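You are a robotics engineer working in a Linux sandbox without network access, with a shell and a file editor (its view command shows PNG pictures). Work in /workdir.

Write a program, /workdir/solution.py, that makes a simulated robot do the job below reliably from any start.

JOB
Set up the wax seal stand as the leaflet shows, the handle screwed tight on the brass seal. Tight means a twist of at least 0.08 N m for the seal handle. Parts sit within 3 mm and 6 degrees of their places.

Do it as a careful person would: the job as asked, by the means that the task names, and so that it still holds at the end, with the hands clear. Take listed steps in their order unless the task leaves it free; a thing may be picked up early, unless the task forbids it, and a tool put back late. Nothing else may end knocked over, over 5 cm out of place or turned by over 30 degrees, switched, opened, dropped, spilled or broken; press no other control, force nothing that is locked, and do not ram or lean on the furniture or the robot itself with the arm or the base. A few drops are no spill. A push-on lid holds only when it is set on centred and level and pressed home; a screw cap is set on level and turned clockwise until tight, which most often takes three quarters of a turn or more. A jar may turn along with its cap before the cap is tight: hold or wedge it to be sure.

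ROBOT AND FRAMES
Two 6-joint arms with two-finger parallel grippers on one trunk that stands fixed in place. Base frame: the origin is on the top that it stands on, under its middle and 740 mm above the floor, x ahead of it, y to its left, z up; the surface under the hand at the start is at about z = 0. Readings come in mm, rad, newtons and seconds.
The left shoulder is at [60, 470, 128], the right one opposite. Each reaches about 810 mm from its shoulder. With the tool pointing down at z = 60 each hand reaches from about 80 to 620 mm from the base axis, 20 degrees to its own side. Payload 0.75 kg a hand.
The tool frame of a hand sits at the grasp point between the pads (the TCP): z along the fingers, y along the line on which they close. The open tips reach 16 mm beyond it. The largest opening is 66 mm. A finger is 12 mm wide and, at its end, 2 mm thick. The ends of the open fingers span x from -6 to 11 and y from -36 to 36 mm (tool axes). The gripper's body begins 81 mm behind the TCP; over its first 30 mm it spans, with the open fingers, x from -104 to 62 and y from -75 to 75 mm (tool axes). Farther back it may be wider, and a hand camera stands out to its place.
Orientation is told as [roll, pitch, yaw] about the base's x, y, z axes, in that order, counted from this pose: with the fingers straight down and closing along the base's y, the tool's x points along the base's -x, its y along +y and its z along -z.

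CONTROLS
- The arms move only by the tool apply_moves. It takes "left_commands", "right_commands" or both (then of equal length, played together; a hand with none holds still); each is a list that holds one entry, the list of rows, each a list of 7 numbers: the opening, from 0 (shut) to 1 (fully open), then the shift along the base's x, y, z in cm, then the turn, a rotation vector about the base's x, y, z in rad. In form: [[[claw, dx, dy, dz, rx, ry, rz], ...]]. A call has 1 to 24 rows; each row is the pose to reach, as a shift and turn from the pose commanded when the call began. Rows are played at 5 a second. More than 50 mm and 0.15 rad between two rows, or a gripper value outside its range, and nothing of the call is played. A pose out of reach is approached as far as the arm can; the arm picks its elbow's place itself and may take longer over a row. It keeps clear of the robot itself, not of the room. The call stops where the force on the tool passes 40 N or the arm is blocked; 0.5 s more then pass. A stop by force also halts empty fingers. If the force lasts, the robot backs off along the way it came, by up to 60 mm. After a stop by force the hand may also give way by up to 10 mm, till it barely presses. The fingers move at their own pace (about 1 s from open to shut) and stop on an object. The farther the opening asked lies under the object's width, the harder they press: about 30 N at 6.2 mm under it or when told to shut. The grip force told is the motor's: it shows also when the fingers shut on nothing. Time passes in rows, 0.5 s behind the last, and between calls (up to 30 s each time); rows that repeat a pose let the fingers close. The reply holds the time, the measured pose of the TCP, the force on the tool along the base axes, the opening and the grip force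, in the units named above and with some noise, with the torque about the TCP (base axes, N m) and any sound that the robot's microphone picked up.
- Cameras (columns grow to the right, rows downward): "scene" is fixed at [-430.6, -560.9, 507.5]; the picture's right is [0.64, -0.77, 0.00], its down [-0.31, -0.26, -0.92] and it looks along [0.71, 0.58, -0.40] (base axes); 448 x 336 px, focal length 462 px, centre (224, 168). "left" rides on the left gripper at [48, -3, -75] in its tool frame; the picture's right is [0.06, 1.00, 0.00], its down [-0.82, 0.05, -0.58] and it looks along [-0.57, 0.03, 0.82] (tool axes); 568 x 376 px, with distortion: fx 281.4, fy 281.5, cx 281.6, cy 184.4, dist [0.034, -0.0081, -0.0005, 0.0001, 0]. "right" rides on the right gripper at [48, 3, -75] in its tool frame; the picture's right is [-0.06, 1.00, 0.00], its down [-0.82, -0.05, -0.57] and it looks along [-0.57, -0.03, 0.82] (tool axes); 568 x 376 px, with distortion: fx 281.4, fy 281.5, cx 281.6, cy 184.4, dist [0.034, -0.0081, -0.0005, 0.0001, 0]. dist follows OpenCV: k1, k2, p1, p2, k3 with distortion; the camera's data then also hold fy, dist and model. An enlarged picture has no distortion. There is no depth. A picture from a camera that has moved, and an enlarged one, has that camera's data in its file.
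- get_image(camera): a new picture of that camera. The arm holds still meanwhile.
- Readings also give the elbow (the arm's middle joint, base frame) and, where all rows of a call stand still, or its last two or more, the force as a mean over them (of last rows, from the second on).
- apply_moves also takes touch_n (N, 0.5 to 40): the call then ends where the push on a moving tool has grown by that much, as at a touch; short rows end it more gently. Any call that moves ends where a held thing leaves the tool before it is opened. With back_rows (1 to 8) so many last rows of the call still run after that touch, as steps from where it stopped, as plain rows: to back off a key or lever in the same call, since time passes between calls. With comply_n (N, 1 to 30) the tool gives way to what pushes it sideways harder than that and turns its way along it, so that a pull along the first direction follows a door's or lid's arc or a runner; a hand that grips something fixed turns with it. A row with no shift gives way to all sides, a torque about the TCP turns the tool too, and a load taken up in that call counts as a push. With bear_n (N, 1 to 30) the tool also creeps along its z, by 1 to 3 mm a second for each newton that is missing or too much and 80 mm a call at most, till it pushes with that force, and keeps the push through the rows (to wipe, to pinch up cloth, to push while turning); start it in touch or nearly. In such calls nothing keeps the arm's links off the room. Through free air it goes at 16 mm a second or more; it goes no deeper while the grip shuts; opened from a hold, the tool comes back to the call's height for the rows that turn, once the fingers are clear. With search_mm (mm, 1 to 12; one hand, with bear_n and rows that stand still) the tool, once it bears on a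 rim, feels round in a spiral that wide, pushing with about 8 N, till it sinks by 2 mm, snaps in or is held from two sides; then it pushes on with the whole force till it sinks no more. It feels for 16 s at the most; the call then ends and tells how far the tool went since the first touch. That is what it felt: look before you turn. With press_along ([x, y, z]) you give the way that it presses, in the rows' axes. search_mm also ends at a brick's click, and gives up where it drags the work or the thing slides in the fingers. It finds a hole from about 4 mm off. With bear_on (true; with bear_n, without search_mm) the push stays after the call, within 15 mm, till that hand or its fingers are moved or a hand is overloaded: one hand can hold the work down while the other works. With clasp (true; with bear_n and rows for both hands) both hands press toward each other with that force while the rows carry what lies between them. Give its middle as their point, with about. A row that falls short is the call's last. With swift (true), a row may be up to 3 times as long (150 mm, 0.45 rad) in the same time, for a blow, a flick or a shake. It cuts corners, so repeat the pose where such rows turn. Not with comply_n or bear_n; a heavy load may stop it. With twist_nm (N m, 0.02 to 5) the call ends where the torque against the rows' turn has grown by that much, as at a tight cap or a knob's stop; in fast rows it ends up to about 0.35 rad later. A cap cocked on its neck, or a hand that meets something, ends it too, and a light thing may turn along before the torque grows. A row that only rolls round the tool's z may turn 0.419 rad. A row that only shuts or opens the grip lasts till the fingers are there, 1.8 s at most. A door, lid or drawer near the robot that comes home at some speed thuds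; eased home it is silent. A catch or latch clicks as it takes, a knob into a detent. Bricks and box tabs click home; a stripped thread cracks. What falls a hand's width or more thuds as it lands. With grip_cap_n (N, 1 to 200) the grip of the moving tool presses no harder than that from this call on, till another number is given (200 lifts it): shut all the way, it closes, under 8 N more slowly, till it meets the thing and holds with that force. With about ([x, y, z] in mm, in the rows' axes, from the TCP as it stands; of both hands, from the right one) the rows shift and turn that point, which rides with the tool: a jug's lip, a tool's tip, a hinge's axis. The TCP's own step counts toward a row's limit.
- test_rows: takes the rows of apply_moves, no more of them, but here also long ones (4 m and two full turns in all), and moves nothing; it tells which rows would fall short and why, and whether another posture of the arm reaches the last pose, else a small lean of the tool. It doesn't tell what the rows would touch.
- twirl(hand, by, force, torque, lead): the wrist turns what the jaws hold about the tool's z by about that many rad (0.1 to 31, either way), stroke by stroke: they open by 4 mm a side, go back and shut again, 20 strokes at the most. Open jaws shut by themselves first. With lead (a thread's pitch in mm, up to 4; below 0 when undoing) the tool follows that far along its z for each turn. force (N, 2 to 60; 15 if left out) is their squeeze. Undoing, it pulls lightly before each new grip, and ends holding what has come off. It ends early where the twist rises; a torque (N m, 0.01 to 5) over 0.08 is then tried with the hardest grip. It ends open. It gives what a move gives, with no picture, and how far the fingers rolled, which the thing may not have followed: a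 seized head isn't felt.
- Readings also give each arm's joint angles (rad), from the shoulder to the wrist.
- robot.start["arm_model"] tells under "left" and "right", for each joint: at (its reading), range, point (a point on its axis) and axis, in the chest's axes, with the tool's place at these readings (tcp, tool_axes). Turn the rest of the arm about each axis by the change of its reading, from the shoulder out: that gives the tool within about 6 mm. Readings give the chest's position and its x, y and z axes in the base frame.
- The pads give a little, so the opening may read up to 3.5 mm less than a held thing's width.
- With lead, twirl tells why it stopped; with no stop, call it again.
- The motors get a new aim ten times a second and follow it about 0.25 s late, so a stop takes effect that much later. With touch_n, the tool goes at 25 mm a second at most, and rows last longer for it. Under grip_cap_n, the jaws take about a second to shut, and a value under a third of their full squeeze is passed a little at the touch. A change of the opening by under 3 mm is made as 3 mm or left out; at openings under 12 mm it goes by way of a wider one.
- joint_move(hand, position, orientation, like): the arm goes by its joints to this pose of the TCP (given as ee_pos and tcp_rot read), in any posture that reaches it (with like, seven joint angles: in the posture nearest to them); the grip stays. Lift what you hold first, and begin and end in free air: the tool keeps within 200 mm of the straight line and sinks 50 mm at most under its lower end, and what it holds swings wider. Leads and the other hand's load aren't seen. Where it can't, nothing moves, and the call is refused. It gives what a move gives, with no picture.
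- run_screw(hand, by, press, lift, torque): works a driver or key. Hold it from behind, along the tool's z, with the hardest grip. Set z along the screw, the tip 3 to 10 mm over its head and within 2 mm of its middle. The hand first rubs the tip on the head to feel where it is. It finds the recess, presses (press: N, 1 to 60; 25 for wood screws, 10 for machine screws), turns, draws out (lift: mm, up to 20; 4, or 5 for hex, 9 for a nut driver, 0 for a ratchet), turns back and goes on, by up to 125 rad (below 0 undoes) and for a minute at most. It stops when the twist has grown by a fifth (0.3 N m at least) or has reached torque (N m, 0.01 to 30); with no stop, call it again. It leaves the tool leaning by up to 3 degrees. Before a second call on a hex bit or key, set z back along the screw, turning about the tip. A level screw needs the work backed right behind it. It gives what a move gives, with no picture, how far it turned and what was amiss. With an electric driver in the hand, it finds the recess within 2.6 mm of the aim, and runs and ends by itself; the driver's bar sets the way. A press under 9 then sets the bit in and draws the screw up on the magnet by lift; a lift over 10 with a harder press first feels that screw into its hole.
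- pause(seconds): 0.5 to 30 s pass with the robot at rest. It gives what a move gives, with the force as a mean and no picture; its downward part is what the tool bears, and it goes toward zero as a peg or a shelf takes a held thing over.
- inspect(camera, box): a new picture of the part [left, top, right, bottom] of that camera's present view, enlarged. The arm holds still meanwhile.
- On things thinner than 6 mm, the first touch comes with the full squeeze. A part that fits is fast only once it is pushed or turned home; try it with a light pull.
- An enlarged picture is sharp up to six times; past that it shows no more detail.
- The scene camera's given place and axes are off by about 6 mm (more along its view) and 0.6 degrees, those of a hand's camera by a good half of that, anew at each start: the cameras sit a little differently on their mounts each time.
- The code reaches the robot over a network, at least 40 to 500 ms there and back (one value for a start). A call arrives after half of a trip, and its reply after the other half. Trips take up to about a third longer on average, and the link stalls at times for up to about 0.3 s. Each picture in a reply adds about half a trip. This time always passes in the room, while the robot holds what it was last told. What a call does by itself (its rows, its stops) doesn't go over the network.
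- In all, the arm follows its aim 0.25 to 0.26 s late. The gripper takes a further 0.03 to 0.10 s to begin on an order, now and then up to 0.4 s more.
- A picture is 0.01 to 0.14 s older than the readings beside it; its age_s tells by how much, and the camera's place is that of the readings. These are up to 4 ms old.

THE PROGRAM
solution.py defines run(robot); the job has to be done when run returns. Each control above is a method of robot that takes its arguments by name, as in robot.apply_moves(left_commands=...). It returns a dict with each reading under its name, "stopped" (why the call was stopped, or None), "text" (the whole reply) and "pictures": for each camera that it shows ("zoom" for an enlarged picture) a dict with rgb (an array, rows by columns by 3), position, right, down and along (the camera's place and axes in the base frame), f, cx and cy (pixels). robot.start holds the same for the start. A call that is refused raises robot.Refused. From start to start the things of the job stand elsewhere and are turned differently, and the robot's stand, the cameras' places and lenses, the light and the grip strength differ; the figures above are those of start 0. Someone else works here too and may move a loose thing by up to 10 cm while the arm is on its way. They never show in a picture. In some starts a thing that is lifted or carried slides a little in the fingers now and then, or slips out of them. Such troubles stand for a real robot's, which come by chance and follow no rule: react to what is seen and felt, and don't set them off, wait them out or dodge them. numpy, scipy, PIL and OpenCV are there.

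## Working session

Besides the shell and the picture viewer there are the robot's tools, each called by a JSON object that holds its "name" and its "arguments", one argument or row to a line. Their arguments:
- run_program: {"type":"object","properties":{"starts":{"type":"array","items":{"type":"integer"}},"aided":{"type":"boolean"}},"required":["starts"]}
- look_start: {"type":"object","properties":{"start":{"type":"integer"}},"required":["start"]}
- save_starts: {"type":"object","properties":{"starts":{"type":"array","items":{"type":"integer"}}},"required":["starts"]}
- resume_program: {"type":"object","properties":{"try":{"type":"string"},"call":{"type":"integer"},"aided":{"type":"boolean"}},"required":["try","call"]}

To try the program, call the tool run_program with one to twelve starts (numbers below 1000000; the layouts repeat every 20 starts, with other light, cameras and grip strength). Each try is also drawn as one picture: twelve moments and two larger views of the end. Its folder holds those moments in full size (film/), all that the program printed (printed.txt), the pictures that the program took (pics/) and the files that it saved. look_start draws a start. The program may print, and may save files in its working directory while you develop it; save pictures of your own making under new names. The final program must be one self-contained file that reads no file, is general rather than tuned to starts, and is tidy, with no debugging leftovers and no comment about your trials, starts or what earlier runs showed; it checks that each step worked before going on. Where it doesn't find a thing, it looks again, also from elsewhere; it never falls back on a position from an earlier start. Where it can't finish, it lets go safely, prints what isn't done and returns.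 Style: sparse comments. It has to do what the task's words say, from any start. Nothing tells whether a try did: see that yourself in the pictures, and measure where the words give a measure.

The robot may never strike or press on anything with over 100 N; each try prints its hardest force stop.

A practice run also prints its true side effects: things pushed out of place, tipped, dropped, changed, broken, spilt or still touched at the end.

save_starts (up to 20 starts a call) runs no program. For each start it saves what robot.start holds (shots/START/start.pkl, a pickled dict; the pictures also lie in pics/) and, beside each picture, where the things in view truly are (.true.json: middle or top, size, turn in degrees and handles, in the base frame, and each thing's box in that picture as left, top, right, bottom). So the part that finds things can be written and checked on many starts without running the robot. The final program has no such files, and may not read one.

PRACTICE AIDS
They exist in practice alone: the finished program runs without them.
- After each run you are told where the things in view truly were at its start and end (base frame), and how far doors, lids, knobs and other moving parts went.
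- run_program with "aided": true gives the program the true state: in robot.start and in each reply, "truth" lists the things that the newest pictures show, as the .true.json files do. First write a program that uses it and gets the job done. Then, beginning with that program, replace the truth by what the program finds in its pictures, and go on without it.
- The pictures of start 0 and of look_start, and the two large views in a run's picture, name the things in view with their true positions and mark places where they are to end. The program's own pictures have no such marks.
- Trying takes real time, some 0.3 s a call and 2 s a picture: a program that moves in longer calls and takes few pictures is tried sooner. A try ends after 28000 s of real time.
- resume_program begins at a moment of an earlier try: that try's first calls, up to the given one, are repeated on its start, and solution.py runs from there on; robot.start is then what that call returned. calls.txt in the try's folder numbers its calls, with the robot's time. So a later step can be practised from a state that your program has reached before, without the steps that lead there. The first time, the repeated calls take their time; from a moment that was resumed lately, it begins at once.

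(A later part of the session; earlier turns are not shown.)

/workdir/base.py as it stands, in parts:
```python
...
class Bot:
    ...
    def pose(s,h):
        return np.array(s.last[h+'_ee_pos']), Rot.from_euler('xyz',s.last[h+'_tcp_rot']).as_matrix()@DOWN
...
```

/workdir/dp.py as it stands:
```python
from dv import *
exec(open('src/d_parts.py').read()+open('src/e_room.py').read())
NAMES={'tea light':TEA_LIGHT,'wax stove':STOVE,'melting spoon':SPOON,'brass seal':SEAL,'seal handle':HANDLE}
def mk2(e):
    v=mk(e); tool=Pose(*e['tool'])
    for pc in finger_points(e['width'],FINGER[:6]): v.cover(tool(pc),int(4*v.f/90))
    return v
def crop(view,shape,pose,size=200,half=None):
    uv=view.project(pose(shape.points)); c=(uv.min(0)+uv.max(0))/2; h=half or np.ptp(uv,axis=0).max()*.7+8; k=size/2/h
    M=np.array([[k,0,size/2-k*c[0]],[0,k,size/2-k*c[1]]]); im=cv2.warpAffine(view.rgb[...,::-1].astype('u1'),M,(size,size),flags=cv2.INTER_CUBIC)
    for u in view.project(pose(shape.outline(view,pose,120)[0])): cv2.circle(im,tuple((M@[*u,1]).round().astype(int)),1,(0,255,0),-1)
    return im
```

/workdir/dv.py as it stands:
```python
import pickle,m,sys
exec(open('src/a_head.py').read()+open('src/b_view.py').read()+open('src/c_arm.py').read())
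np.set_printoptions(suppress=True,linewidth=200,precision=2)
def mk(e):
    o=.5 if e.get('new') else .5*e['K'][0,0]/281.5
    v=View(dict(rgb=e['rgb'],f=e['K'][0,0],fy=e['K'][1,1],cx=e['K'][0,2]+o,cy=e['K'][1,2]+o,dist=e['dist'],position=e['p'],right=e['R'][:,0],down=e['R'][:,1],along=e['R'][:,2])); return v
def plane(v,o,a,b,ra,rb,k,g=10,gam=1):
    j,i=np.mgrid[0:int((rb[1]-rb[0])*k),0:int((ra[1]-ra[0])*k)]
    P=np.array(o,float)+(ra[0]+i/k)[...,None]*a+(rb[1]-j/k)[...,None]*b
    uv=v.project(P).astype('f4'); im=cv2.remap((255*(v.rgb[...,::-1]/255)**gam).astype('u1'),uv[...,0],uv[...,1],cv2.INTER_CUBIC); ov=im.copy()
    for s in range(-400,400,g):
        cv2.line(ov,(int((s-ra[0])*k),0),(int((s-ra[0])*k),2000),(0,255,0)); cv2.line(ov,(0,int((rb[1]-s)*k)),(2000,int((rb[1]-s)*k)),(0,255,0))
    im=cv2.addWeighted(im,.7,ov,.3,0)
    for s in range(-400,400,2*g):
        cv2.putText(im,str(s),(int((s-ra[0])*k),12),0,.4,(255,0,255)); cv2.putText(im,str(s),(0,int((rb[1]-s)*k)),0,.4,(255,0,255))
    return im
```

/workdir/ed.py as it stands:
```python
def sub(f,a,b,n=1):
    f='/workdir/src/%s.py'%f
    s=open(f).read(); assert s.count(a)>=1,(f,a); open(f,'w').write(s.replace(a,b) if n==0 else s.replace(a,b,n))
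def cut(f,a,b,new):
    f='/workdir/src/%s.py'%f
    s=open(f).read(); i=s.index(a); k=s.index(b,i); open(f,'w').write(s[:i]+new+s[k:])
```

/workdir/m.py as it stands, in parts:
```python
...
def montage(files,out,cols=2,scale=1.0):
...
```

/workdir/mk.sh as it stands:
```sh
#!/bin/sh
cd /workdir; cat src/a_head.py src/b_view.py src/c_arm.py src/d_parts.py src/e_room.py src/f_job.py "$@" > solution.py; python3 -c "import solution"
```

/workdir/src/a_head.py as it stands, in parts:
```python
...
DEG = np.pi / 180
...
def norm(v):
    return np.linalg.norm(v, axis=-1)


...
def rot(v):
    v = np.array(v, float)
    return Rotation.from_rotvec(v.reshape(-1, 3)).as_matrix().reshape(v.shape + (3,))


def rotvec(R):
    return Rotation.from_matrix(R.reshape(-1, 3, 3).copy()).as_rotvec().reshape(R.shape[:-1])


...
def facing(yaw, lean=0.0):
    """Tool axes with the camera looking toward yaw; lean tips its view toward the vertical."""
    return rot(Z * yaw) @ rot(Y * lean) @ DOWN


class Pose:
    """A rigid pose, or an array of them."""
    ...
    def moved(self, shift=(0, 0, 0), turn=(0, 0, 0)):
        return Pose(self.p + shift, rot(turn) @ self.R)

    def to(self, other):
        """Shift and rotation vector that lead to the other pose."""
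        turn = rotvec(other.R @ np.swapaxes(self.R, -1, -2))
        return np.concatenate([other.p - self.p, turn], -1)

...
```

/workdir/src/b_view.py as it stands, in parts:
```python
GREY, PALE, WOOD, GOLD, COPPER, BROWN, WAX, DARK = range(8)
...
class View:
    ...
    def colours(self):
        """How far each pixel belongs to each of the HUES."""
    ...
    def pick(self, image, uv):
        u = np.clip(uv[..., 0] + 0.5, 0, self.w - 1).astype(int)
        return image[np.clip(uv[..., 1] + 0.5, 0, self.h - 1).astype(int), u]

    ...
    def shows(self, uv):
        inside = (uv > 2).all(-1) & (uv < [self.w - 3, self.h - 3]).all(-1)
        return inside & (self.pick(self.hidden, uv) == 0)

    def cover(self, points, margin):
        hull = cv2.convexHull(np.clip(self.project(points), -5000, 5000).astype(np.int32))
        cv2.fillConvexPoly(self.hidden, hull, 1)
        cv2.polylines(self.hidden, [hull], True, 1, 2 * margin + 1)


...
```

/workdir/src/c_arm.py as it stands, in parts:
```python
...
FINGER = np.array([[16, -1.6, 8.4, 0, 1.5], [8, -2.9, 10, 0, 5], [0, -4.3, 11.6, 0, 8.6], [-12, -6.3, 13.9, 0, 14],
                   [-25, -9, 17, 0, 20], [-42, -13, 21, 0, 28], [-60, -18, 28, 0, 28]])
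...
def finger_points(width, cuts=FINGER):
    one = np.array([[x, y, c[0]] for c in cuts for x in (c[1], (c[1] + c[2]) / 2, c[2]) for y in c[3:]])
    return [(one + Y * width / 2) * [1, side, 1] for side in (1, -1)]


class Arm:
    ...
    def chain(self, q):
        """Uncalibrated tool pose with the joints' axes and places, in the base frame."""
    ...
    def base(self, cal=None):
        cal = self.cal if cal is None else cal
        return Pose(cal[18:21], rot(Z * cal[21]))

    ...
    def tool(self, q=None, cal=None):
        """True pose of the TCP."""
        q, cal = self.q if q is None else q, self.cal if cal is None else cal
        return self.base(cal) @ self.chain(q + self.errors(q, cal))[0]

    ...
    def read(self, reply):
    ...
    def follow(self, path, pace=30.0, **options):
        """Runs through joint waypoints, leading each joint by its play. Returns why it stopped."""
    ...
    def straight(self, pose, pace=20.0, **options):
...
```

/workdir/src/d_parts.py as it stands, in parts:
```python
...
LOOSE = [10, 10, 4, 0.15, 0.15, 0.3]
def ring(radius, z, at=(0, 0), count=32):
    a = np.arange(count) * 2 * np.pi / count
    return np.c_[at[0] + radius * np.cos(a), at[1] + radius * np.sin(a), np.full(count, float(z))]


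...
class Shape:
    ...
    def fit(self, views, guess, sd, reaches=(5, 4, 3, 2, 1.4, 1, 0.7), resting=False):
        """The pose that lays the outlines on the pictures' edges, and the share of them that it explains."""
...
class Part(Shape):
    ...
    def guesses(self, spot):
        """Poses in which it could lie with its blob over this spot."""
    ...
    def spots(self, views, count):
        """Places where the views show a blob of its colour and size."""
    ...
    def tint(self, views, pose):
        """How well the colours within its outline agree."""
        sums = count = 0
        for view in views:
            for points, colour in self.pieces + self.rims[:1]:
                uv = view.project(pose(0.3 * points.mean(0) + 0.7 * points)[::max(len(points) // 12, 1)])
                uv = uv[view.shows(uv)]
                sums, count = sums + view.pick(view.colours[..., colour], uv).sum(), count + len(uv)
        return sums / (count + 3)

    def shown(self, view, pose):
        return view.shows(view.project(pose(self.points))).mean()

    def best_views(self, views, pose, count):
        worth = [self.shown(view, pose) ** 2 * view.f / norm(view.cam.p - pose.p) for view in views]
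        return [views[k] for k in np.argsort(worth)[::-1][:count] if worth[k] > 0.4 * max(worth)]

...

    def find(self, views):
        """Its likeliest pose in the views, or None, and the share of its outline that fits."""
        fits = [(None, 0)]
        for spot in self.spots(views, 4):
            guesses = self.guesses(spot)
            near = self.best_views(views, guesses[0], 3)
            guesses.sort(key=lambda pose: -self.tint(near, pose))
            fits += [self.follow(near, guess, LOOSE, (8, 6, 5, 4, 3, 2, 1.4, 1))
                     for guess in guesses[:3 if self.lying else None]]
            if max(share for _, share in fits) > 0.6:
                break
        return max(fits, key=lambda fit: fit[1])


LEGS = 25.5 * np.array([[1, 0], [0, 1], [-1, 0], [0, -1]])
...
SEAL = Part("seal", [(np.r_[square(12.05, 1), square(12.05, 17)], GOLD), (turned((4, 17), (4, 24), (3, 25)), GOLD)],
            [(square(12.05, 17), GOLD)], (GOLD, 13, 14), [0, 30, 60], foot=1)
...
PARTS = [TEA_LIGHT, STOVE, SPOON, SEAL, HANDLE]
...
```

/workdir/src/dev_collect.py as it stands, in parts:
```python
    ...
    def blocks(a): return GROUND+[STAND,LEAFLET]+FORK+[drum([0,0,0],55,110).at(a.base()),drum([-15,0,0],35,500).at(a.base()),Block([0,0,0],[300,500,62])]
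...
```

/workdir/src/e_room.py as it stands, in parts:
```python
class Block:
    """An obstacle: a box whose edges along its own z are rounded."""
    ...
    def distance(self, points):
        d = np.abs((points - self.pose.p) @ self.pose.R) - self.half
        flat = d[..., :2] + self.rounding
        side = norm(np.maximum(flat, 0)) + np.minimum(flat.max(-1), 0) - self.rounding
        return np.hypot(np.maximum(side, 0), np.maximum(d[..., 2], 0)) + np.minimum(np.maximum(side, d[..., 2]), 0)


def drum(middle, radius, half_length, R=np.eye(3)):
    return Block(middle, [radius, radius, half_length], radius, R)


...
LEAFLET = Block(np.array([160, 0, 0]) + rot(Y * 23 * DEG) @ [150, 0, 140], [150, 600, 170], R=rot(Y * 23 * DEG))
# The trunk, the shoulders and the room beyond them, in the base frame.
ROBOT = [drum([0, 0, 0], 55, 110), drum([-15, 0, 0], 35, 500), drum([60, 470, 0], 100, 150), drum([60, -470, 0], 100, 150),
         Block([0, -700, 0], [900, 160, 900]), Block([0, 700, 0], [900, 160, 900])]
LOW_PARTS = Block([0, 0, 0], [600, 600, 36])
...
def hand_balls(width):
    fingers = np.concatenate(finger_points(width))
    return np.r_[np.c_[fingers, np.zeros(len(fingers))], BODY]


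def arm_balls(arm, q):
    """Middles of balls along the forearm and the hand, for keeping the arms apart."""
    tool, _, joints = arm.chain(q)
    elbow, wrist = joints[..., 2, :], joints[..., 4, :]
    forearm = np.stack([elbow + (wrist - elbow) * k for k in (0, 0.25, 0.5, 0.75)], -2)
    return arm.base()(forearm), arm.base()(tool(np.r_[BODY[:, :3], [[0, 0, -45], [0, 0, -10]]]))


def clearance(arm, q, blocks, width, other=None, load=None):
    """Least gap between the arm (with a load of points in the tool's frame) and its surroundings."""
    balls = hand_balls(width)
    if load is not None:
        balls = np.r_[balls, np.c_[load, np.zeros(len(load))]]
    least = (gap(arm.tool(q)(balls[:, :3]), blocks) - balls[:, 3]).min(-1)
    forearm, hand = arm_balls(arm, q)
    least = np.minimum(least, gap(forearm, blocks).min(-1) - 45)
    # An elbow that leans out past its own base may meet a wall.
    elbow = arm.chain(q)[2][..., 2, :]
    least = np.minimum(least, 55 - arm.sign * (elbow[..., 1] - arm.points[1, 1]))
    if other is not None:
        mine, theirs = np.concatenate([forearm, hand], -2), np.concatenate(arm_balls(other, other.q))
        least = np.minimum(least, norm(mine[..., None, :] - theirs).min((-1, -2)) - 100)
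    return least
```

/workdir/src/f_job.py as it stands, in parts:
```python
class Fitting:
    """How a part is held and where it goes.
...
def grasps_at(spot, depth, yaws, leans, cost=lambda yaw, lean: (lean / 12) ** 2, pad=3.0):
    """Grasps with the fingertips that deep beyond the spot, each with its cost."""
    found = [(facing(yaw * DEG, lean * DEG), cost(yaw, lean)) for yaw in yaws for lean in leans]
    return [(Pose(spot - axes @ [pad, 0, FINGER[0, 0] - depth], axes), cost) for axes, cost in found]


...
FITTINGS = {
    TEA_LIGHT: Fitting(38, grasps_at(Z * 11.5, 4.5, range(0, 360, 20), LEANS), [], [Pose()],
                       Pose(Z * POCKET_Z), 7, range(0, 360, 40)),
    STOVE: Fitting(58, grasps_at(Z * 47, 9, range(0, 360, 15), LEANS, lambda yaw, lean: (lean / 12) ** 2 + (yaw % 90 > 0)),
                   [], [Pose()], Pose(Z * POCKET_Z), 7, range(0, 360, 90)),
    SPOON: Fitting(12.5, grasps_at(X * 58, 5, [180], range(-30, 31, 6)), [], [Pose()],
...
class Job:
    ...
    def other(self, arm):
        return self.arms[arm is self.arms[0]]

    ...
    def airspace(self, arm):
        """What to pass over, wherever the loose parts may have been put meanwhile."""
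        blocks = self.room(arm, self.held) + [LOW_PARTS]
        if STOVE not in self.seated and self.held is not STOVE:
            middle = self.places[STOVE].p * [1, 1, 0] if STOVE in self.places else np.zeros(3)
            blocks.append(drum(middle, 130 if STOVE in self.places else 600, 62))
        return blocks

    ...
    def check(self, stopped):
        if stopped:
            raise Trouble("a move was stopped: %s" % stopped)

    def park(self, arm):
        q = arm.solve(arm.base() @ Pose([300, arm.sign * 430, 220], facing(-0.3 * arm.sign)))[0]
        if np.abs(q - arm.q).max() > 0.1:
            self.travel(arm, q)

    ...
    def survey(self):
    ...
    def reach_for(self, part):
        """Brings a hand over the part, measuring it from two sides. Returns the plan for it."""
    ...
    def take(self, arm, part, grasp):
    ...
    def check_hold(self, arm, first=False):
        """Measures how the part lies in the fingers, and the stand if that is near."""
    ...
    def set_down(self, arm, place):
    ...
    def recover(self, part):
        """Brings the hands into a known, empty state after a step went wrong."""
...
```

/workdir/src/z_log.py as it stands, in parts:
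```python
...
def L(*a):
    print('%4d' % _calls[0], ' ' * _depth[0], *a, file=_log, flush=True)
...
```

```bash
cd /workdir && cut -c1-200 runs/013_start2/log.txt | head -30;  cut -c1-200 runs/013_start9/log.txt | awk '$1>=36 && $1<=80' | grep -v '  fit '
cat > off.py <<'E'
import sys,pickle,time,numpy as np
exec(''.join(open('src/%s.py'%n).read() for n in 'a_head b_view c_arm d_parts e_room f_job'.split()))
np.set_printoptions(suppress=True,linewidth=200,precision=2)
BY={p.name:p for p in PARTS}
def load(run):
    st=pickle.load(open('runs/%s/state.pkl'%run,'rb'))
    class R: pass
    r=R(); r.start=st['start']; j=Job(r)
    for a,(c,q,w) in zip(j.arms,st['arms']): a.cal,a.q,a.width=c,q,w
    j.places={BY[n]:Pose(*p) for n,p in st['places'].items()}; j.seated=[BY[n] for n in st['seated']]
    return j
def why(j,arm,qs,blocks,width=66):
    balls=hand_balls(width); out=[]
    for q in qs:
        P=arm.tool(q)(balls[:,:3]); fo,ha=arm_balls(arm,q)
        d=np.array([b.distance(P)-balls[:,3] for b in blocks]); i,k=np.unravel_index(d.argmin(),d.shape)
        d2=np.array([b.distance(fo)-45 for b in blocks]); i2=d2.min(1).argmin()
        o=j.other(arm); th=np.concatenate(arm_balls(o,o.q)); el=arm.chain(q)[2][2]
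        print(q,arm.tool(q).p.round(),'hand %.0f blk %s ball %s | fore %.0f %s | elbow %.0f | other %.0f'%(d.min(),blocks[i].pose.p.round(),balls[k],d2.min(),blocks[i2].pose.p.round(),55-arm.sign*(el[1]-arm.points[1,1]),norm(np.r_[fo,ha][:,None]-th).min()-100))
E
python3 - <<'E'
exec(open('off.py').read())
for run in('013_start2','013_start9'):
    j=load(run)
    for a in j.arms: why(j,a,[a.q],j.airspace(a))
E
```

```text
   0  survey 
   7       refix [ 1.27  1.27  2.27 -0.15  0.18 -0.06] resid [-0.45  0.25 -0.07 -0.05 -0.08  0.01] sd [1.2  0.95 0.32]
   9       refix [ 3.17  2.7  -1.65  0.22  0.04 -0.06] resid [ 0.45  0.76  0.35 -0.13  0.1  -0.03] sd [0.9  1.16 0.84]
  11       refix [-0.02 -1.4  -1.44  0.21  0.19  0.11] resid [ 0.39  0.7  -0.1  -0.14  0.08 -0.03] sd [0.46 0.62 0.35]
  13       refix [-1.26 -0.73 -0.43 -0.03  0.   -0.05] resid [ 0.32  0.06 -0.03 -0.02  0.06  0.01] sd [0.41 0.41 0.16]
  13   find_fingers -> True [-2.09  1.01 -0.79] base [-203.74  -28.42   -0.08] grey [1.02 0.99 0.98]
  16       refix [ 3.04 -1.01  1.09  0.27  0.09 -0.03] resid [-0.76 -0.34 -0.26  0.07 -0.16 -0.01] sd [1.11 1.18 0.54]
  19       refix [-0.4  -1.45  0.6   0.04  0.06 -0.07] resid [ 0.08  0.32  0.19 -0.06  0.02 -0.01] sd [0.92 1.12 0.68]
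  23       refix [ 1.69  0.55 -1.51 -0.04 -0.   -0.13] resid [ 0.81 -0.13  0.35  0.01  0.16  0.05] sd [0.43 0.58 0.33]
  26       refix [-0.68  0.02  0.43 -0.03 -0.2   0.02] resid [ 0.97  0.93  0.28 -0.18  0.21 -0.01] sd [0.43 0.49 0.2 ]
  26   find_fingers -> True [0.75 2.74 0.66] base [-188.64  -28.7     0.03] grey [1.04 0.99 0.97]
  26   find -> tea light [111.18  65.14   7.93] [-0.  -0.  -4.8] 0.76
  26   find -> stove [ 106.44 -134.94    7.76] [-0.   0.  30.7] 0.76
  26   find -> spoon [ -0.95 240.24  21.49] [   4.6    4.6 -165.3] 0.52
  26   find -> handle [  79.1  -196.6    15.45] [ 62.4  67.4 -68.3] 0.70
  26   search seal
  28    search TROUBLE there is no free way for the left arm
  28   survey TROUBLE there is no free way for the left arm
Traceback (most recent call last):
  File "solution.py", line 1386, in run
    try: job.run()
         ~~~~~~~^^
  File "solution.py", line 1295, in run
    self.survey()
    ~~~~~~~~~~~^^
  File "solution.py", line 1318, in g
    try: r = f(*a, **k)
             ~^^^^^^^^^
  File "solution.py", line 1026, in survey
    self.search(part)
[ 0.14 -0.4   1.97  0.1   1.56 -0.22] [101. 398. 226.] hand 20 blk [-197.  672.   -0.] ball [ -6.  58. -95.  36.] | fore 16 [-197.  672.   -0.] | elbow 46 | other 643
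[ 0.17 -0.39  1.99 -0.04  1.52 -0.17] [ 111. -459.  219.] hand 20 blk [-188. -729.    0.] ball [ -6. -58. -95.  36.] | fore 15 [-188. -729.    0.] | elbow 45 | other 643
[ 0.18 -0.39  1.99 -0.06  1.53 -0.11] [106. 459. 222.] hand 20 blk [-196.  726.   -0.] ball [ -6.  58. -95.  36.] | fore 14 [-196.  726.   -0.] | elbow 45 | other 659
[ 0.16 -0.39  1.96 -0.03  1.54 -0.17] [ 109. -408.  228.] hand 19 blk [-194. -676.    0.] ball [ -6. -58. -95.  36.] | fore 16 [-194. -676.    0.] | elbow 45 | other 659
```

```bash
cd /workdir && python3 - <<'E'
from ed import *
sub('e_room','''drum([60, -470, 0], 100, 150),
         Block([0, -700, 0], [900, 160, 900]), Block([0, 700, 0], [900, 160, 900])]''','''drum([60, -470, 0], 100, 150)]''')
sub('e_room','# The trunk, the shoulders and the room beyond them, in the base frame.','# The trunk and the shoulders, in the base frame.')
sub('e_room','''    # An elbow that leans out past its own base may meet a wall.
    elbow = arm.chain(q)[2][..., 2, :]
    least = np.minimum(least, 55 - arm.sign * (elbow[..., 1] - arm.points[1, 1]))
''','''    # An arm that leans out past its own base may meet a wall.
    outward = arm.sign * (np.concatenate([forearm, hand], -2)[..., 1] - arm.base()(arm.points)[1, 1])
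    least = np.minimum(least, 55 - outward.max(-1))
''')
sub('e_room','    outward = arm.sign','    beyond_base = arm.sign');sub('e_room','55 - outward.max','55 - beyond_base.max')
sub('f_job','Pose([300, arm.sign * 430, 220], facing(-0.3 * arm.sign))','Pose([320, arm.sign * 400, 230], facing(-0.3 * arm.sign))')
E
cat >> dp.py <<'E'
def views(run,pred=lambda e:True):
    out=[]
    for e in pickle.load(open('runs/%s/views.pkl'%run,'rb')):
        if pred(e):
            v=mk(e); v.tool=Pose(*e['tool']); v.grey=e['grey']; v.e=e; v.call=e['call']; v.hold=e['hold'] and Pose(*e['hold'])
            for pc in finger_points(e['width'],FINGER[:6]): v.cover(v.tool(pc),int(v.f/90))
            out.append(v)
    return out
def bgr(v):
    im=v.rgb[...,::-1].astype('u1').copy(); cv2.putText(im,str(v.call),(5,20),0,.7,(255,0,255),2); return im
def P(p): return '%s %s'%(p.p.round(1),np.degrees(rotvec(p.R)).round(0))
E
cat > t1.py <<'E'
from dp import *
V=views('013_start2',lambda e:e['call']<=26)
print(SEAL.spots(V,4))
p=Pose([-88,-245,8],rot(Z*28*DEG))
W=SEAL.best_views(V,p,3)
print([v.call for v in W],[round(SEAL.shown(v,p),2) for v in V])
for g in SEAL.guesses(np.array([-88,-245.])):
    a,s=SEAL.follow(W,g,LOOSE,(8, 6, 5, 4, 3, 2, 1.4, 1)); print(P(g),P(a),s,SEAL.tint(W,a))
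m.montage([crop(v,SEAL,p,250) for v in V if SEAL.shown(v,p)>.2],'v/a.png',4)
E
python3 t1.py
```

```text
[[  77.5 -197.5]
 [ -80.  -240. ]
 [ 110.    62.5]]
[19, 11] [np.float64(0.0), np.float64(0.03), np.float64(0.0), np.float64(0.0), np.float64(1.0), np.float64(0.0), np.float64(0.0), np.float64(1.0), np.float64(0.0), np.float64(0.0)]
[ -88. -245.    8.] [0. 0. 0.] [ -87.9 -244.7    8. ] [ 0.  0. 29.] 0.6293834019032043 0.44308394
[ -88. -245.    8.] [ 0.  0. 30.] [ -87.9 -244.7    8. ] [ 0.  0. 29.] 0.6310475116930937 0.44308394
[ -88. -245.    8.] [ 0.  0. 60.] [ -87.9 -244.7    8. ] [ 0.  0. 29.] 0.624797726378907 0.4430844
```

View /workdir/v/a.png

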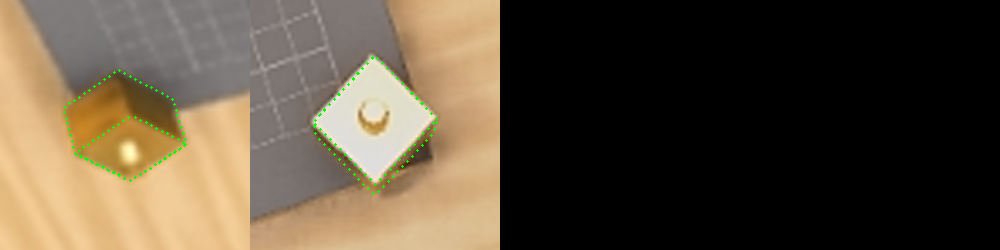

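```bash
cd /workdir && python3 - <<'E'
from ed import *
sub('d_parts','''                uv = uv[view.shows(uv)]
                sums, count = sums + view.pick(view.colours[..., colour], uv).sum(), count + len(uv)
''','''                seen = view.pick(view.colours, uv[view.shows(uv)])
                glare = 0.25 * seen[:, PALE] * (colour in (GOLD, COPPER))
                sums, count = sums + (seen[:, colour] + glare).sum(), count + len(seen)
''')
cut('d_parts','    def find(self, views):','LEGS = ','''    def find(self, views):
        """Its likeliest pose in the views, or None, and the share of its outline that fits."""
        fits, spots = [(None, 0)], self.spots(views, 4)
        for spot in list(spots) + [spot + step for spot in spots[:2] for step in ring(8, 0, count=5)[:, :2]]:
            guesses = self.guesses(spot)
            near = self.best_views(views, guesses[0], 3)
            guesses.sort(key=lambda pose: -self.tint(near, pose))
            fits += [self.follow(near, guess, LOOSE, (8, 6, 5, 4, 3, 2, 1.4, 1)) for guess in guesses[:3 if self.lying else 6]]
            if max(share for _, share in fits) > 0.55:
                break
        return max(fits, key=lambda fit: fit[1])


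''')
E
cat > t1.py <<'E'
from dp import *
import time
V=views('013_start2',lambda e:e['call']<=26)
for p in PARTS:
    t=time.time(); a,s=p.find(V); print(p.name,P(a),s,time.time()-t)
E
python3 t1.py; ./mk.sh src/z_log.py
```

```text
tea light [111.2  65.1   7.9] [-0. -0. -5.] 0.7632447481495456 1.1435546875
stove [ 106.4 -134.9    7.8] [-0.  0. 31.] 0.7588050808725212 0.9110839366912842
spoon [ -0.5 239.9  22.1] [-11.  -0. 145.] 0.5522388059701493 0.7522282600402832
seal [ -87.9 -244.7    8. ] [ 0.  0. 29.] 0.6310474860759202 2.814272880554199
handle [  79.1 -196.6   15.4] [ 62.  67. -68.] 0.6975806451612904 0.31498098373413086
```

{"name": "run_program", "arguments": {
  "starts": [2,9]
}}

```text
start 2: the program ran to its end; ended at 71 s after 36 calls; force stops 0; side effects: none; picture: runs/014_start2/film.png
truly, at the start (base frame, mm): tea light middle [306.0, 90.0, 15.0], turned 148.0 degrees; wax stove middle [301.0, -110.0, 35.0], turned 121.0 degrees; melting spoon middle [155.0, 246.0, 15.0], turned 25.0 degrees; brass seal middle [107.0, -220.0, 21.0], turned 28.0 degrees; seal handle middle [276.0, -206.0, 20.0], turned 94.0 degrees; wax seal stand leaflet middle [484.0, 8.0, 133.0], turned -94.0 degrees; marble stand middle [195.0, 25.0, 47.0], turned -90.0 degrees; wax seal board middle [215.0, 25.0, 10.0], turned -90.0 degrees; jute twine middle [530.0, -405.0, 37.0], turned 90.0 degrees
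truly, at the end (base frame, mm): tea light middle [306.0, 90.0, 15.0], turned 148.0 degrees; wax stove middle [301.0, -110.0, 35.0], turned 121.0 degrees; melting spoon middle [155.0, 246.0, 15.0], turned 25.0 degrees; brass seal middle [107.0, -220.0, 21.0], turned 28.0 degrees; seal handle middle [276.0, -206.0, 20.0], turned 94.0 degrees; jute twine middle [530.0, -405.0, 37.0], turned 90.0 degrees; envelope pack middle [520.0, 515.0, 10.0], turned -83.0 degrees; marble stand middle [195.0, 25.0, 47.0], turned -90.0 degrees; wax seal board middle [215.0, 25.0, 10.0], turned -90.0 degrees; wax seal stand leaflet middle [484.0, 8.0, 133.0], turned -94.0 degrees
EXC Trouble('there is no free way for the left arm')

start 9: the program ran to its end; ended at 469 s after 353 calls; force stops 0; side effects: none; picture: runs/014_start9/film.png
truly, at the start (base frame, mm): tea light middle [290.0, 191.0, 15.0], turned 78.0 degrees; wax stove middle [331.0, -54.0, 35.0], turned -1.0 degrees; melting spoon middle [170.0, 168.0, 15.0], turned -77.0 degrees; brass seal middle [192.0, -243.0, 21.0], turned 115.0 degrees; seal handle middle [264.0, -268.0, 20.0], turned 0.0 degrees; marble stand middle [195.0, -25.0, 47.0], turned -90.0 degrees; wax seal stand leaflet middle [499.0, 14.0, 133.0], turned -85.0 degrees; wax seal board middle [215.0, -25.0, 10.0], turned -90.0 degrees; jute twine middle [530.0, -455.0, 37.0], turned 90.0 degrees
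truly, at the end (base frame, mm): tea light middle [195.0, -25.0, 30.0], turned 35.0 degrees; wax stove middle [195.0, -25.0, 50.0], turned 0.0 degrees; melting spoon middle [195.0, 19.0, 80.0], turned -90.0 degrees; brass seal middle [154.0, -182.0, 20.0], turned 59.0 degrees; seal handle middle [264.0, -270.0, 20.0], turned -61.0 degrees; marble stand middle [195.0, -25.0, 47.0], turned -90.0 degrees; wax seal board middle [215.0, -25.0, 10.0], turned -90.0 degrees; wax seal stand leaflet middle [499.0, 14.0, 133.0], turned -85.0 degrees
EXC Trouble('the seal could not be put in its place')
```

```bash
cd /workdir && cat > lg.sh <<'E'
#!/bin/sh
# usage: lg.sh run from to [grep -v pattern]
awk -v a=${2:-0} -v b=${3:-99999} '$1+0>=a && $1+0<=b && $1 ~ /^[0-9]+$/' /workdir/runs/$1/log.txt | grep -Ev "${4:-straight|  fit |refix|grip ->|NOT FIXED}" | sed 's/  */ /g; s/\[ /[/g; s/ stand \[.*//' | cut -c1-${5:-170}
E
chmod +x lg.sh; ./lg.sh 014_start2; ./lg.sh 014_start9 80 260
```

```text
 0 survey 
 15 find_fingers -> True [-2.19 1.09 -0.69] base [-204.01 -28.56 -0.3 ] grey [1.02 0.99 0.99]
 28 find_fingers -> True [0.75 2.73 0.67] base [-188.66 -28.39 -0.06] grey [1.04 0.99 0.97]
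 28 find -> tea light [111.11 65.2 7.91] [-0. -0. -3.4] 0.76
 28 find -> stove [106.36 -134.93 7.78] [0. 0. 30.2] 0.76
 28 find -> spoon [-0.54 240.14 21.57] [-4.7 4.5 105.6] 0.61
 28 find -> seal [73.34 -207.93 7.99] [0. 0. -0.2] 0.34
 28 find -> handle [79.09 -196.5 15.68] [62.3 67.1 -68.5] 0.74
 28 search seal
 36 search TROUBLE there is no free way for the left arm
 36 survey TROUBLE there is no free way for the left arm
 36 end cpu 10 {'tea light': '[111.11 65.2 7.91] [-0. -0. -3.4]', 'stove': '[106.36 -134.93 7.78] [0. 0. 30.2]', 'spoon': '[-0.54 240.14 21.57] [-4.7 4.5 105.6]', 'handle
 80 find -> seal [11.02 -1.45 34.72] [-20.1 -5.9 52.1] 0.35
 81 follow stove 3 [135.85 -29.05 7.81] [0. 0. -0.6] moved [-0.55 -0.42 -0. 0.01 0.02 0.2 ] 0.74
 81 take right stove 
 90 check_hold -> stove part [134.86 -30.46 15.1 ] [-0.9 0.9 -0.7]
 90 seat right 
 94 check_hold -> stove part [1.8 1.33 55.35] [0.1 -0.8 -0.1]
 99 check_hold -> stove part [0.49 0.99 34.07] [0.1 -0.1 -0.1]
 103 check_hold -> stove part [0.21 -0.63 24.9 ] [0.1 0.3 -0.1]
 104 let_go right
 109 in_place -> True stove miss [-0.13 -0.2 -0.54 -0. 0.31 0.03]
 109 reach_for spoon
 109 plan -> spoon left grasp [-27.93 204.85 27.7 ] [109.2 138.1 -2.5] lean 4 goal [0.36 0.08 82.18] [0. -0. 89.9] True
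 117 find -> seal [21.36 9.08 32.29] [5.3 -5.8 19.7] 0.40
 117 find -> handle [-34.23 259.29 15.96] [65.7 64. -73.2] 0.31
 118 follow spoon 3 [-14.82 151.05 22.01] [-4.2 2.9 103.3] moved [0.1 0.3 1.33 -0.56 0.78 -0. ] 0.79
 118 take left spoon 
 129 check_hold -> spoon part [-12.89 152.17 35.04] [-2.7 3. 104.1]
 129 seat left 
 133 check_hold -> spoon part [0.44 -0.57 111.84] [0.1 0.2 89.6]
 138 check_hold -> spoon part [-0.14 0.4 94.88] [0.1 -0.1 90. ]
 143 check_hold -> spoon part [0.96 -0.08 90.29] [-0.4 0.2 90.1]
 144 let_go left
 149 in_place -> True spoon miss [-0.34 -0.4 0.34 -0.05 0.23 -0.19]
 149 reach_for seal
 149 plan -> seal right grasp [0.63 -216.15 31.52] [39.9 -175.5 0. ] lean 0 goal [0.18 -67.9 22.92] [0. -0. 90.] True
 153 find -> handle [103.04 -245.09 17.16] [121.6 0.9 -131.9] 0.64
 156 follow seal 3 [-2.79 -218.13 8.07] [0. 0. 25.3] moved [-0.72 -0.68 0.05 0.03 0.01 -0.29] 0.85
 156 take right seal 
 163 CALL apply_moves {} stopped in row 6 (right hand): the held thing left the tool; the commanded pose is now the measured one | stopped in row 6 (right hand): the held
 163 take TROUBLE a move was stopped: stopped in row 6 (right hand): the held thing left the tool; the commanded pose is now the measured one
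 163 recover seal
 166 search seal 
 168 find -> seal [-5.15 -220.8 8. ] [-0. 0. 27.] 0.57
 168 reach_for seal
 168 plan -> seal right grasp [-2.48 -219.43 31.5 ] [42. -175. 0.] lean 0 goal [0.18 -67.9 22.92] [0. -0. 90.] True
 174 follow seal 3 [-4.91 -221.11 8.04] [0. 0. 26.9] moved [0.24 -0.31 0.04 0.01 0. -0.15] 0.84
 174 take right seal 
 183 check_hold -> seal part [-4.64 -222.29 21.75] [-0.1 0.2 27.5]
 183 seat right 
 184 CALL apply_moves {} stopped in row 5 (right hand): the held thing left the tool; the commanded pose is now the measured one | stopped in row 5 (right hand): the held
 184 seat TROUBLE a move was stopped: stopped in row 5 (right hand): the held thing left the tool; the commanded pose is now the measured one
 184 recover seal
 187 search seal 
 189 find -> seal [-10.86 -222.16 10.01] [-6.3 2.9 38.2] 0.59
 189 reach_for seal
 189 plan -> seal right grasp [-12.44 -217.04 33.09] [156.2 -75.7 3.5] lean 7 goal [0.18 -67.9 22.92] [0. 0. -0.] True
 192 find -> handle [103.02 -241.77 21.27] [126.1 4.5 -124.3] 0.58
 195 follow seal 3 [-10.49 -220.7 8.08] [0. 0. 38.4] moved [0.38 1.46 -1.92 6.75 -0.66 0.09] 0.85
 195 take right seal 
 204 check_hold -> seal part [-10.44 -221.43 22.15] [-0.2 0.2 39.5]
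 204 seat right 
 205 CALL apply_moves {} stopped in row 5 (right hand): the held thing left the tool; the commanded pose is now the measured one | stopped in row 5 (right hand): the held
 205 seat TROUBLE a move was stopped: stopped in row 5 (right hand): the held thing left the tool; the commanded pose is now the measured one
 205 recover seal
 208 search seal 
 210 find -> seal [10.38 -207.2 9.33] [-4.9 -2.7 39.7] 0.57
 210 reach_for seal
 210 plan -> seal right grasp [6.79 -203.42 32.44] [161.4 -75.7 8.2] lean 5 goal [0.18 -67.9 22.92] [0. 0. -0.] True
 213 find -> handle [101.8 -243.41 19.65] [126. 3.6 -125.2] 0.73
 213 find -> seal [7.22 -203.16 13.47] [12.8 -17.2 31.6] 0.55
 216 find -> seal [7.88 -201.48 11.79] [11.6 -4.6 37.9] 0.60
 216 notice -> ['seal']
 216 plan -> seal right grasp [10.03 -204.66 35.17] [-56.9 165.1 17.5] lean 12 goal [0.18 -67.9 22.92] [0. -0. 90.] True
 220 find -> handle [103.37 -244.64 17.2 ] [121.3 1.6 -131.5] 0.55
 220 find -> seal [7.42 -206.27 12.29] [7. -17.1 39.3] 0.68
 220 notice -> ['seal']
 220 plan -> seal right grasp [4.2 -209.36 35.55] [-55.3 153.3 9.9] lean 18 goal [0.18 -67.9 22.92] [0. -0. 90.] True
 222 find -> seal [8.84 -207.77 15.07] [26.8 -2.4 39.3] 0.34
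 224 find -> handle [103.71 -244.37 18.53] [123. 1.9 -129.6] 0.56
 225 follow seal 3 [8.03 -206.64 13.44] [6.7 -22.4 38.2] moved [0.62 -0.36 1.15 1.65 -4.87 -1.28] 0.52
 225 take right seal 
 238 check_hold -> seal part [7.77 -206.22 25.08] [7.3 -20.6 39. ]
 238 seat right 
 242 check_hold -> seal part [0.88 -68.34 47.86] [0.2 0.7 90. ]
 247 check_hold -> seal part [0.2 -68.46 33.06] [-0. 0.3 89.9]
 253 check_hold -> seal part [0.98 -66.27 29.42] [0.4 -0.3 90. ]
 257 check_hold -> seal part [0.3 -67.18 32.23] [0.2 -0.1 89.9]
```

```bash
cd /workdir && ./lg.sh 014_start9 156 165 'refix' 400; ./lg.sh 014_start9 179 186 'refix|CALL';  ./lg.sh 014_start9 242 353 'straight|refix|  fit|grip|find ->' 150
cat > t1.py <<'E'
from dp import *
V=views('014_start9',lambda e:e['call'] in(156,183,204,225,238,247,253))
m.montage([crop(v,SEAL,v.tool@v.hold if v.e['held'] else Pose([-2.8,-218,8],rot(Z*25*DEG)) if v.call==156 else Pose([8,-206.6,13.4],rot(np.array([6.7,-22.4,38])*DEG)),280) for v in V],'v/a.png',4)
E
python3 t1.py
```

```text
 156 follow seal 3 [-2.79 -218.13 8.07] [0. 0. 25.3] moved [-0.72 -0.68 0.05 0.03 0.01 -0.29] 0.85
 156 take right seal 
 157 grip -> 35 35.0
 158 straight -> err [-0.07 -0.41 0.94] F [0.5 2.4 6.4] 
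 159 straight -> err [-0.77 -0.51 -0.62] F [2.4 1.6 6.9] 
 160 straight -> err [0.13 0.38 -0.15] F [-0.6 2.3 5.9] 
 161 straight -> err [0.45 -0.74 0.05] F [1.9 0.8 5.3] 
 162 grip -> 0 23.2
 163 CALL apply_moves {} stopped in row 6 (right hand): the held thing left the tool; the commanded pose is now the measured one | stopped in row 6 (right hand): the held thing left the tool; the commanded pose is now the measured one
 163 straight -> err [-0.5 0.05 -0.06] F [-1. 1.5 -2.4] stopped in row 6 (right hand): the held thing left the tool; the commanded pose is now the measured one
 163 take TROUBLE a move was stopped: stopped in row 6 (right hand): the held thing left the tool; the commanded pose is now the measured one
 163 recover seal
 164 grip -> 0 6.5
 165 straight -> err [-0.3 -1.42 -1.76] F [0.7 -1.6 -10.8] 
 179 straight -> err [0.37 0.51 -0.03] F [-0.4 2.6 6.4] 
 180 grip -> 0 23.2
 181 straight -> err [-0.31 -1.15 -0.45] F [-0.5 -0.7 -9.5] 
 183 fit seal moved [-1.02 -0.17 -0.56 -0.04 -0.23 -0.5 ] 0.71
 183 check_hold -> seal part [-4.64 -222.29 21.75] [-0.1 0.2 27.5]
 183 seat right 
 184 seat TROUBLE a move was stopped: stopped in row 5 (right hand): the held thing left the tool; the commanded pose is now the measured one
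 184 recover seal
 185 grip -> 0 0.0
 186 straight -> err [0.34 -0.37 -1.78] F [-1.3 0. -9.4] 
 242 check_hold -> seal part [0.88 -68.34 47.86] [0.2 0.7 90. ]
 247 check_hold -> seal part [0.2 -68.46 33.06] [-0. 0.3 89.9]
 253 check_hold -> seal part [0.98 -66.27 29.42] [0.4 -0.3 90. ]
 257 check_hold -> seal part [0.3 -67.18 32.23] [0.2 -0.1 89.9]
 261 check_hold -> seal part [0.85 -68.71 29.18] [0. -0.6 89.8]
 265 check_hold -> seal part [0.34 -67.36 33.67] [0.1 -0.1 89.4]
 273 check_hold -> seal part [0.41 -68.51 29.35] [0.2 -0.1 90. ]
 277 check_hold -> seal part [0.22 -68.16 32.87] [-0.1 0.3 89.8]
 285 check_hold -> seal part [0.22 -68.53 29.44] [0.1 -0.3 90. ]
 289 check_hold -> seal part [0.06 -67.24 33.33] [0. 0.2 89.8]
 294 check_hold -> seal part [0.31 -67.61 29.31] [0. -0.3 89.7]
 298 check_hold -> seal part [0.19 -67.34 31.42] [-0. -0.1 89.6]
 302 check_hold -> seal part [0.44 -68.52 29.24] [0.2 -0.1 90.3]
 303 seat TROUBLE the seal did not go in
 303 recover seal
 305 set_down right 
 309 check_hold -> seal part [-39.49 -161.37 34.74] [0.2 0.6 -29.9]
 313 let_go right
 316 reach_for seal
 316 plan -> seal right grasp [-38.5 -157.4 31.5] [90. -155.9 -0. ] lean 0 goal [0.42 -67.9 22.96] [0. 0. -0.2] True
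 321 notice -> ['seal']
 321 plan -> seal right grasp [-49.84 -151.12 34.06] [168. -53.2 30.6] lean 20 goal [0.42 -67.9 22.96] [0. 0. -0.2] True
 326 search seal 
 332 plan TROUBLE no grasp was found for the seal
 332 reach_for TROUBLE no grasp was found for the seal
 332 recover seal
 335 reach_for seal
 335 plan TROUBLE no grasp was found for the seal
 335 reach_for TROUBLE no grasp was found for the seal
 335 recover seal
 338 reach_for seal
 338 plan TROUBLE no grasp was found for the seal
 338 reach_for TROUBLE no grasp was found for the seal
 338 recover seal
 341 reach_for seal
 341 plan TROUBLE no grasp was found for the seal
 341 reach_for TROUBLE no grasp was found for the seal
 341 recover seal
 344 reach_for seal
 344 plan TROUBLE no grasp was found for the seal
 344 reach_for TROUBLE no grasp was found for the seal
 344 recover seal
 347 reach_for seal
 347 plan TROUBLE no grasp was found for the seal
 347 reach_for TROUBLE no grasp was found for the seal
 347 recover seal
 350 reach_for seal
 350 plan TROUBLE no grasp was found for the seal
 350 reach_for TROUBLE no grasp was found for the seal
 350 recover seal
 353 reach_for seal
 353 plan TROUBLE no grasp was found for the seal
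 353 reach_for TROUBLE no grasp was found for the seal
 353 end cpu 50 {'tea light': '[-0.47 -0.21 22.2 ] [-1. 0.1 -39.9]', 'stove': '[-0.02 -0.02 22.33] [0. 0.3 0. ]', 'spoon': '[0.02 -0.32 82.52] [0.2 0.
```

View /workdir/v/a.png

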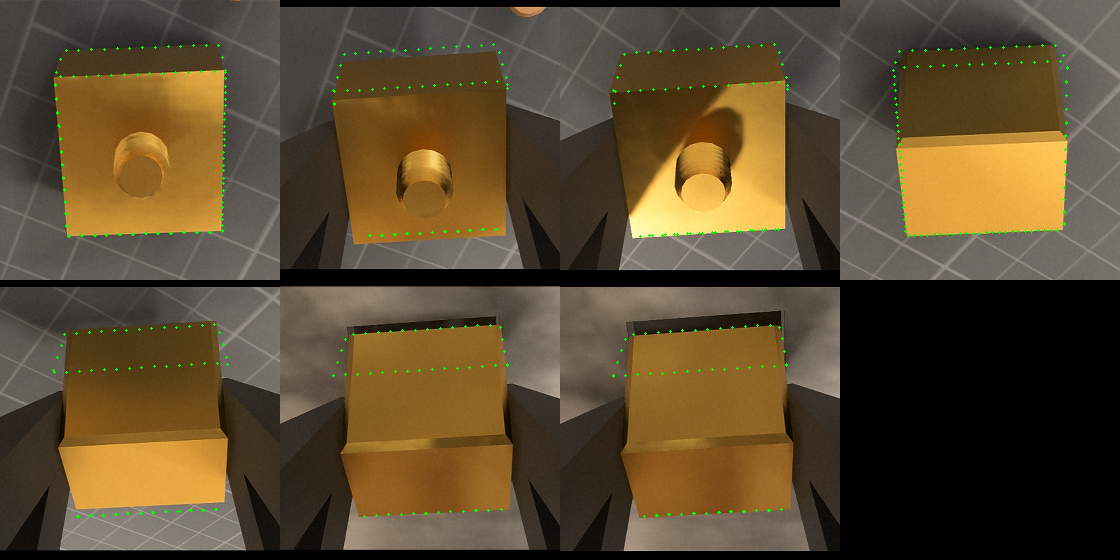

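```bash
cd /workdir && cat > src/dev_slip.py <<'E'


def _run(self):
    self.survey()
    for k in range(10):
        depth = (4.5, 9.5)[k % 2]
        FITTINGS[SEAL] = Fitting(24, grasps_at(Z * 12, depth, range(0, 360, 90), [0]), [], [Pose()], Pose([-50, -150, 8]), 7, range(0, 360, 90))
        try:
            arm, grasp, place, final = self.reach_for(SEAL)
            L('DEPTH', depth)
            self.take(arm, SEAL, grasp)
            L('FORCE', arm.reply[arm.side + '_finger_force'], arm.width)
            home = self.places[SEAL]
            for shift in (20 * Z, 40 * X, -40 * X, -20 * Z):
                self.check(arm.straight(arm.tool().moved(shift), 20))
                L('FORCE', arm.reply[arm.side + '_finger_force'], arm.width)
            h = self.hold
            self.check_hold(arm, True)
            L('SLID', h.to(self.hold) * [1, 1, 1, 57, 57, 57])
            self.set_down(arm, home)
        except Trouble:
            self.recover(SEAL)
Job.run = _run
E
./mk.sh src/dev_slip.py src/z_log.py
```

```text
(no output)
```

{"name": "run_program", "arguments": {
  "starts": [9,29]
}}

```text
start 9: the program ran to its end; ended at 466 s after 369 calls; force stops 0; side effects: none; picture: runs/015_start9/film.png
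truly, at the start (base frame, mm): tea light middle [290.0, 191.0, 15.0], turned 78.0 degrees; wax stove middle [331.0, -54.0, 35.0], turned -1.0 degrees; melting spoon middle [170.0, 168.0, 15.0], turned -77.0 degrees; brass seal middle [192.0, -243.0, 21.0], turned 115.0 degrees; seal handle middle [264.0, -268.0, 20.0], turned 0.0 degrees; marble stand middle [195.0, -25.0, 47.0], turned -90.0 degrees; wax seal stand leaflet middle [499.0, 14.0, 133.0], turned -85.0 degrees; wax seal board middle [215.0, -25.0, 10.0], turned -90.0 degrees; jute twine middle [530.0, -455.0, 37.0], turned 90.0 degrees
truly, at the end (base frame, mm): tea light middle [290.0, 191.0, 15.0], turned 78.0 degrees; wax stove middle [331.0, -54.0, 35.0], turned -1.0 degrees; melting spoon middle [170.0, 168.0, 15.0], turned -77.0 degrees; brass seal middle [285.0, -215.0, 21.0], turned 122.0 degrees; seal handle middle [264.0, -270.0, 20.0], turned -61.0 degrees; wax seal board middle [215.0, -25.0, 10.0], turned -90.0 degrees; marble stand middle [195.0, -25.0, 47.0], turned -90.0 degrees; wax seal stand leaflet middle [499.0, 14.0, 133.0], turned -85.0 degrees; envelope pack middle [520.0, 465.0, 10.0], turned -83.0 degrees; jute twine middle [530.0, -455.0, 37.0], turned 90.0 degrees

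start 29: the program ran to its end; ended at 522 s after 348 calls; force stops 0; side effects: none; picture: runs/015_start29/film.png
truly, at the start (base frame, mm): tea light middle [290.0, 191.0, 15.0], turned 78.0 degrees; wax stove middle [331.0, -54.0, 35.0], turned -1.0 degrees; melting spoon middle [170.0, 168.0, 15.0], turned -77.0 degrees; brass seal middle [192.0, -243.0, 21.0], turned 115.0 degrees; seal handle middle [264.0, -268.0, 20.0], turned 0.0 degrees; wax seal stand leaflet middle [499.0, 14.0, 133.0], turned -85.0 degrees; marble stand middle [195.0, -25.0, 47.0], turned -90.0 degrees; wax seal board middle [215.0, -25.0, 10.0], turned -90.0 degrees; jute twine middle [530.0, -455.0, 37.0], turned 90.0 degrees
truly, at the end (base frame, mm): tea light middle [290.0, 191.0, 15.0], turned 78.0 degrees; wax stove middle [331.0, -54.0, 35.0], turned -1.0 degrees; melting spoon middle [170.0, 168.0, 15.0], turned -77.0 degrees; brass seal middle [186.0, -243.0, 21.0], turned 113.0 degrees; seal handle middle [264.0, -270.0, 20.0], turned -61.0 degrees; marble stand middle [195.0, -25.0, 47.0], turned -90.0 degrees; wax seal board middle [215.0, -25.0, 10.0], turned -90.0 degrees; wax seal stand leaflet middle [499.0, 14.0, 133.0], turned -85.0 degrees; jute twine middle [530.0, -455.0, 37.0], turned 90.0 degrees
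```

```bash
cd /workdir && for r in 015_start9 015_start29; do grep -E "DEPTH|FORCE|SLID|TROUBLE" runs/$r/log.txt | sed 's/  */ /g; s/FORCE//; s/a move was stopped: stopped in//' | cut -c1-70 | tr '\n' ';' | sed 's/; [0-9]* DEPTH/\nDEPTH/g'; echo; echo; done
```

```text
 32 DEPTH 4.5; 41  26.6 23.2; 42  26.7 23.2; 43  27.7 23.2; 44  27.1 23.2; 45  27.2 23.2; 47 SLID [ 0.01 -0.01 0.01 -0.09 0.04 0.03]
DEPTH 9.5; 75  27.2 23.2; 76  26.7 23.2; 77  27.3 23.2; 78  26.1 23.2; 79  27.5 23.2; 81 SLID [-0. -0.04 0. -0.02 -0.08 0.02]
DEPTH 4.5; 108  26.5 23.2; 109  27.1 23.2
DEPTH 9.5; 140  26.4 23.2; 141  26.4 23.2; 142  26.8 23.2; 143  27.4 23.2; 144  27.3 23.2; 146 SLID [ 0.02 -0.05 -0.03 -0.03 -0. -0. ]
DEPTH 4.5; 174  27.3 23.2; 175  27.2 23.2; 176  27.1 23.2; 177  26.4 23.2; 178  27.2 23.2; 180 SLID [ 0.51 -0.03 3.27 0.27 1.98 -0.26]
DEPTH 9.5; 211  26.9 23.2; 212  27.2 23.2; 213  27.0 23.2; 214  26.9 23.2; 215  26.8 23.2; 217 SLID [ 0.01 -0. 0.09 -0.1 -0. -0.1 ]
DEPTH 4.5; 247  26.8 23.2; 248  26.8 23.2; 249  26.6 23.2; 250  27.4 23.2; 251  27.1 23.2; 253 SLID [-0.02 0.01 -0.01 -0.02 0. -0.02]
DEPTH 9.5; 280  27.0 23.2; 281  26.7 23.2; 282  26.8 23.2; 283  27.0 23.2; 284  26.9 23.2; 286 SLID [ 0.01 -0.08 -0.01 -0.02 0.02 -0.04]
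DEPTH 4.5; 315  27.0 23.2; 316  27.1 23.2; 317  27.4 23.2; 318  26.7 23.2; 319  27.2 23.2; 321 SLID [-0.01 -0.08 -0.02 -0. -0. 0.04]
DEPTH 9.5; 352  26.9 23.2; 353  27.0 23.2; 354  26.8 23.2; 355  26.9 23.2; 356  27.0 23.2; 358 SLID [ 0.02 -0.09 -0.03 -0.14 0.01 -0.09];

 34 DEPTH 4.5; 44  32.8 23.2
DEPTH 9.5; 64  33.6 23.0; 65  32.6 23.0; 66  33.0 23.0; 67  33.2 23.0; 68  33.2 23.0; 70 SLID [ 0.01 -0.04 0.04 0.13 0.05 0.1 ]
DEPTH 4.5; 98  32.4 23.0; 99  33.4 23.0; 100  33.2 23.0; 101  32.7 23.0; 102  32.8 23.0; 104 SLID [ 0.14 0.03 1.37 -0.01 0.51 0.07]
DEPTH 9.5; 131  32.5 23.0; 132  33.0 23.0; 133  33.2 23.0; 134  32.9 23.0; 135  33.0 23.0; 137 SLID [-0.02 -0.03 0.04 0.09 0. 0.06]
DEPTH 4.5; 163  33.0 23.0; 164  32.4 23.0; 165  33.3 23.0; 166  32.9 23.0; 167  32.8 23.0; 169 SLID [ 0.05 -0.04 -0. 0.08 0.03 0.05]
DEPTH 9.5; 198  32.8 23.0; 199  33.2 23.0; 200  33.0 23.0; 201  32.6 23.0; 202  33.0 23.0; 204 SLID [-0.09 -0. -0.06 -0.08 0.01 -0.1 ]
DEPTH 4.5; 231  32.7 23.0; 232  32.7 23.0; 233  33.2 23.0; 234  32.8 23.0; 235  33.3 23.0; 237 SLID [-0.1 0.08 3.14 -0.21 -0.99 -0.01]
DEPTH 9.5; 266  32.7 23.0; 267  33.3 23.0; 268  33.3 23.0; 269  33.2 23.0; 270  33.2 23.0; 272 SLID [-0.09 0.03 -0.02 -0.04 -0.01 -0.05]
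DEPTH 4.5; 299  32.7 23.0; 300  33.3 23.0; 301  32.6 23.0; 302  32.5 23.0; 303  32.8 23.0; 305 SLID [ 0.04 -0.02 0.01 0.02 -0.02 0.01]
DEPTH 9.5; 331  32.9 23.0; 332  33.8 23.0; 333  33.3 23.0; 334  33.3 23.0; 335  32.8 23.0; 337 SLID [ 0.06 0.01 -0. 0.03 0.04 0.04];
```

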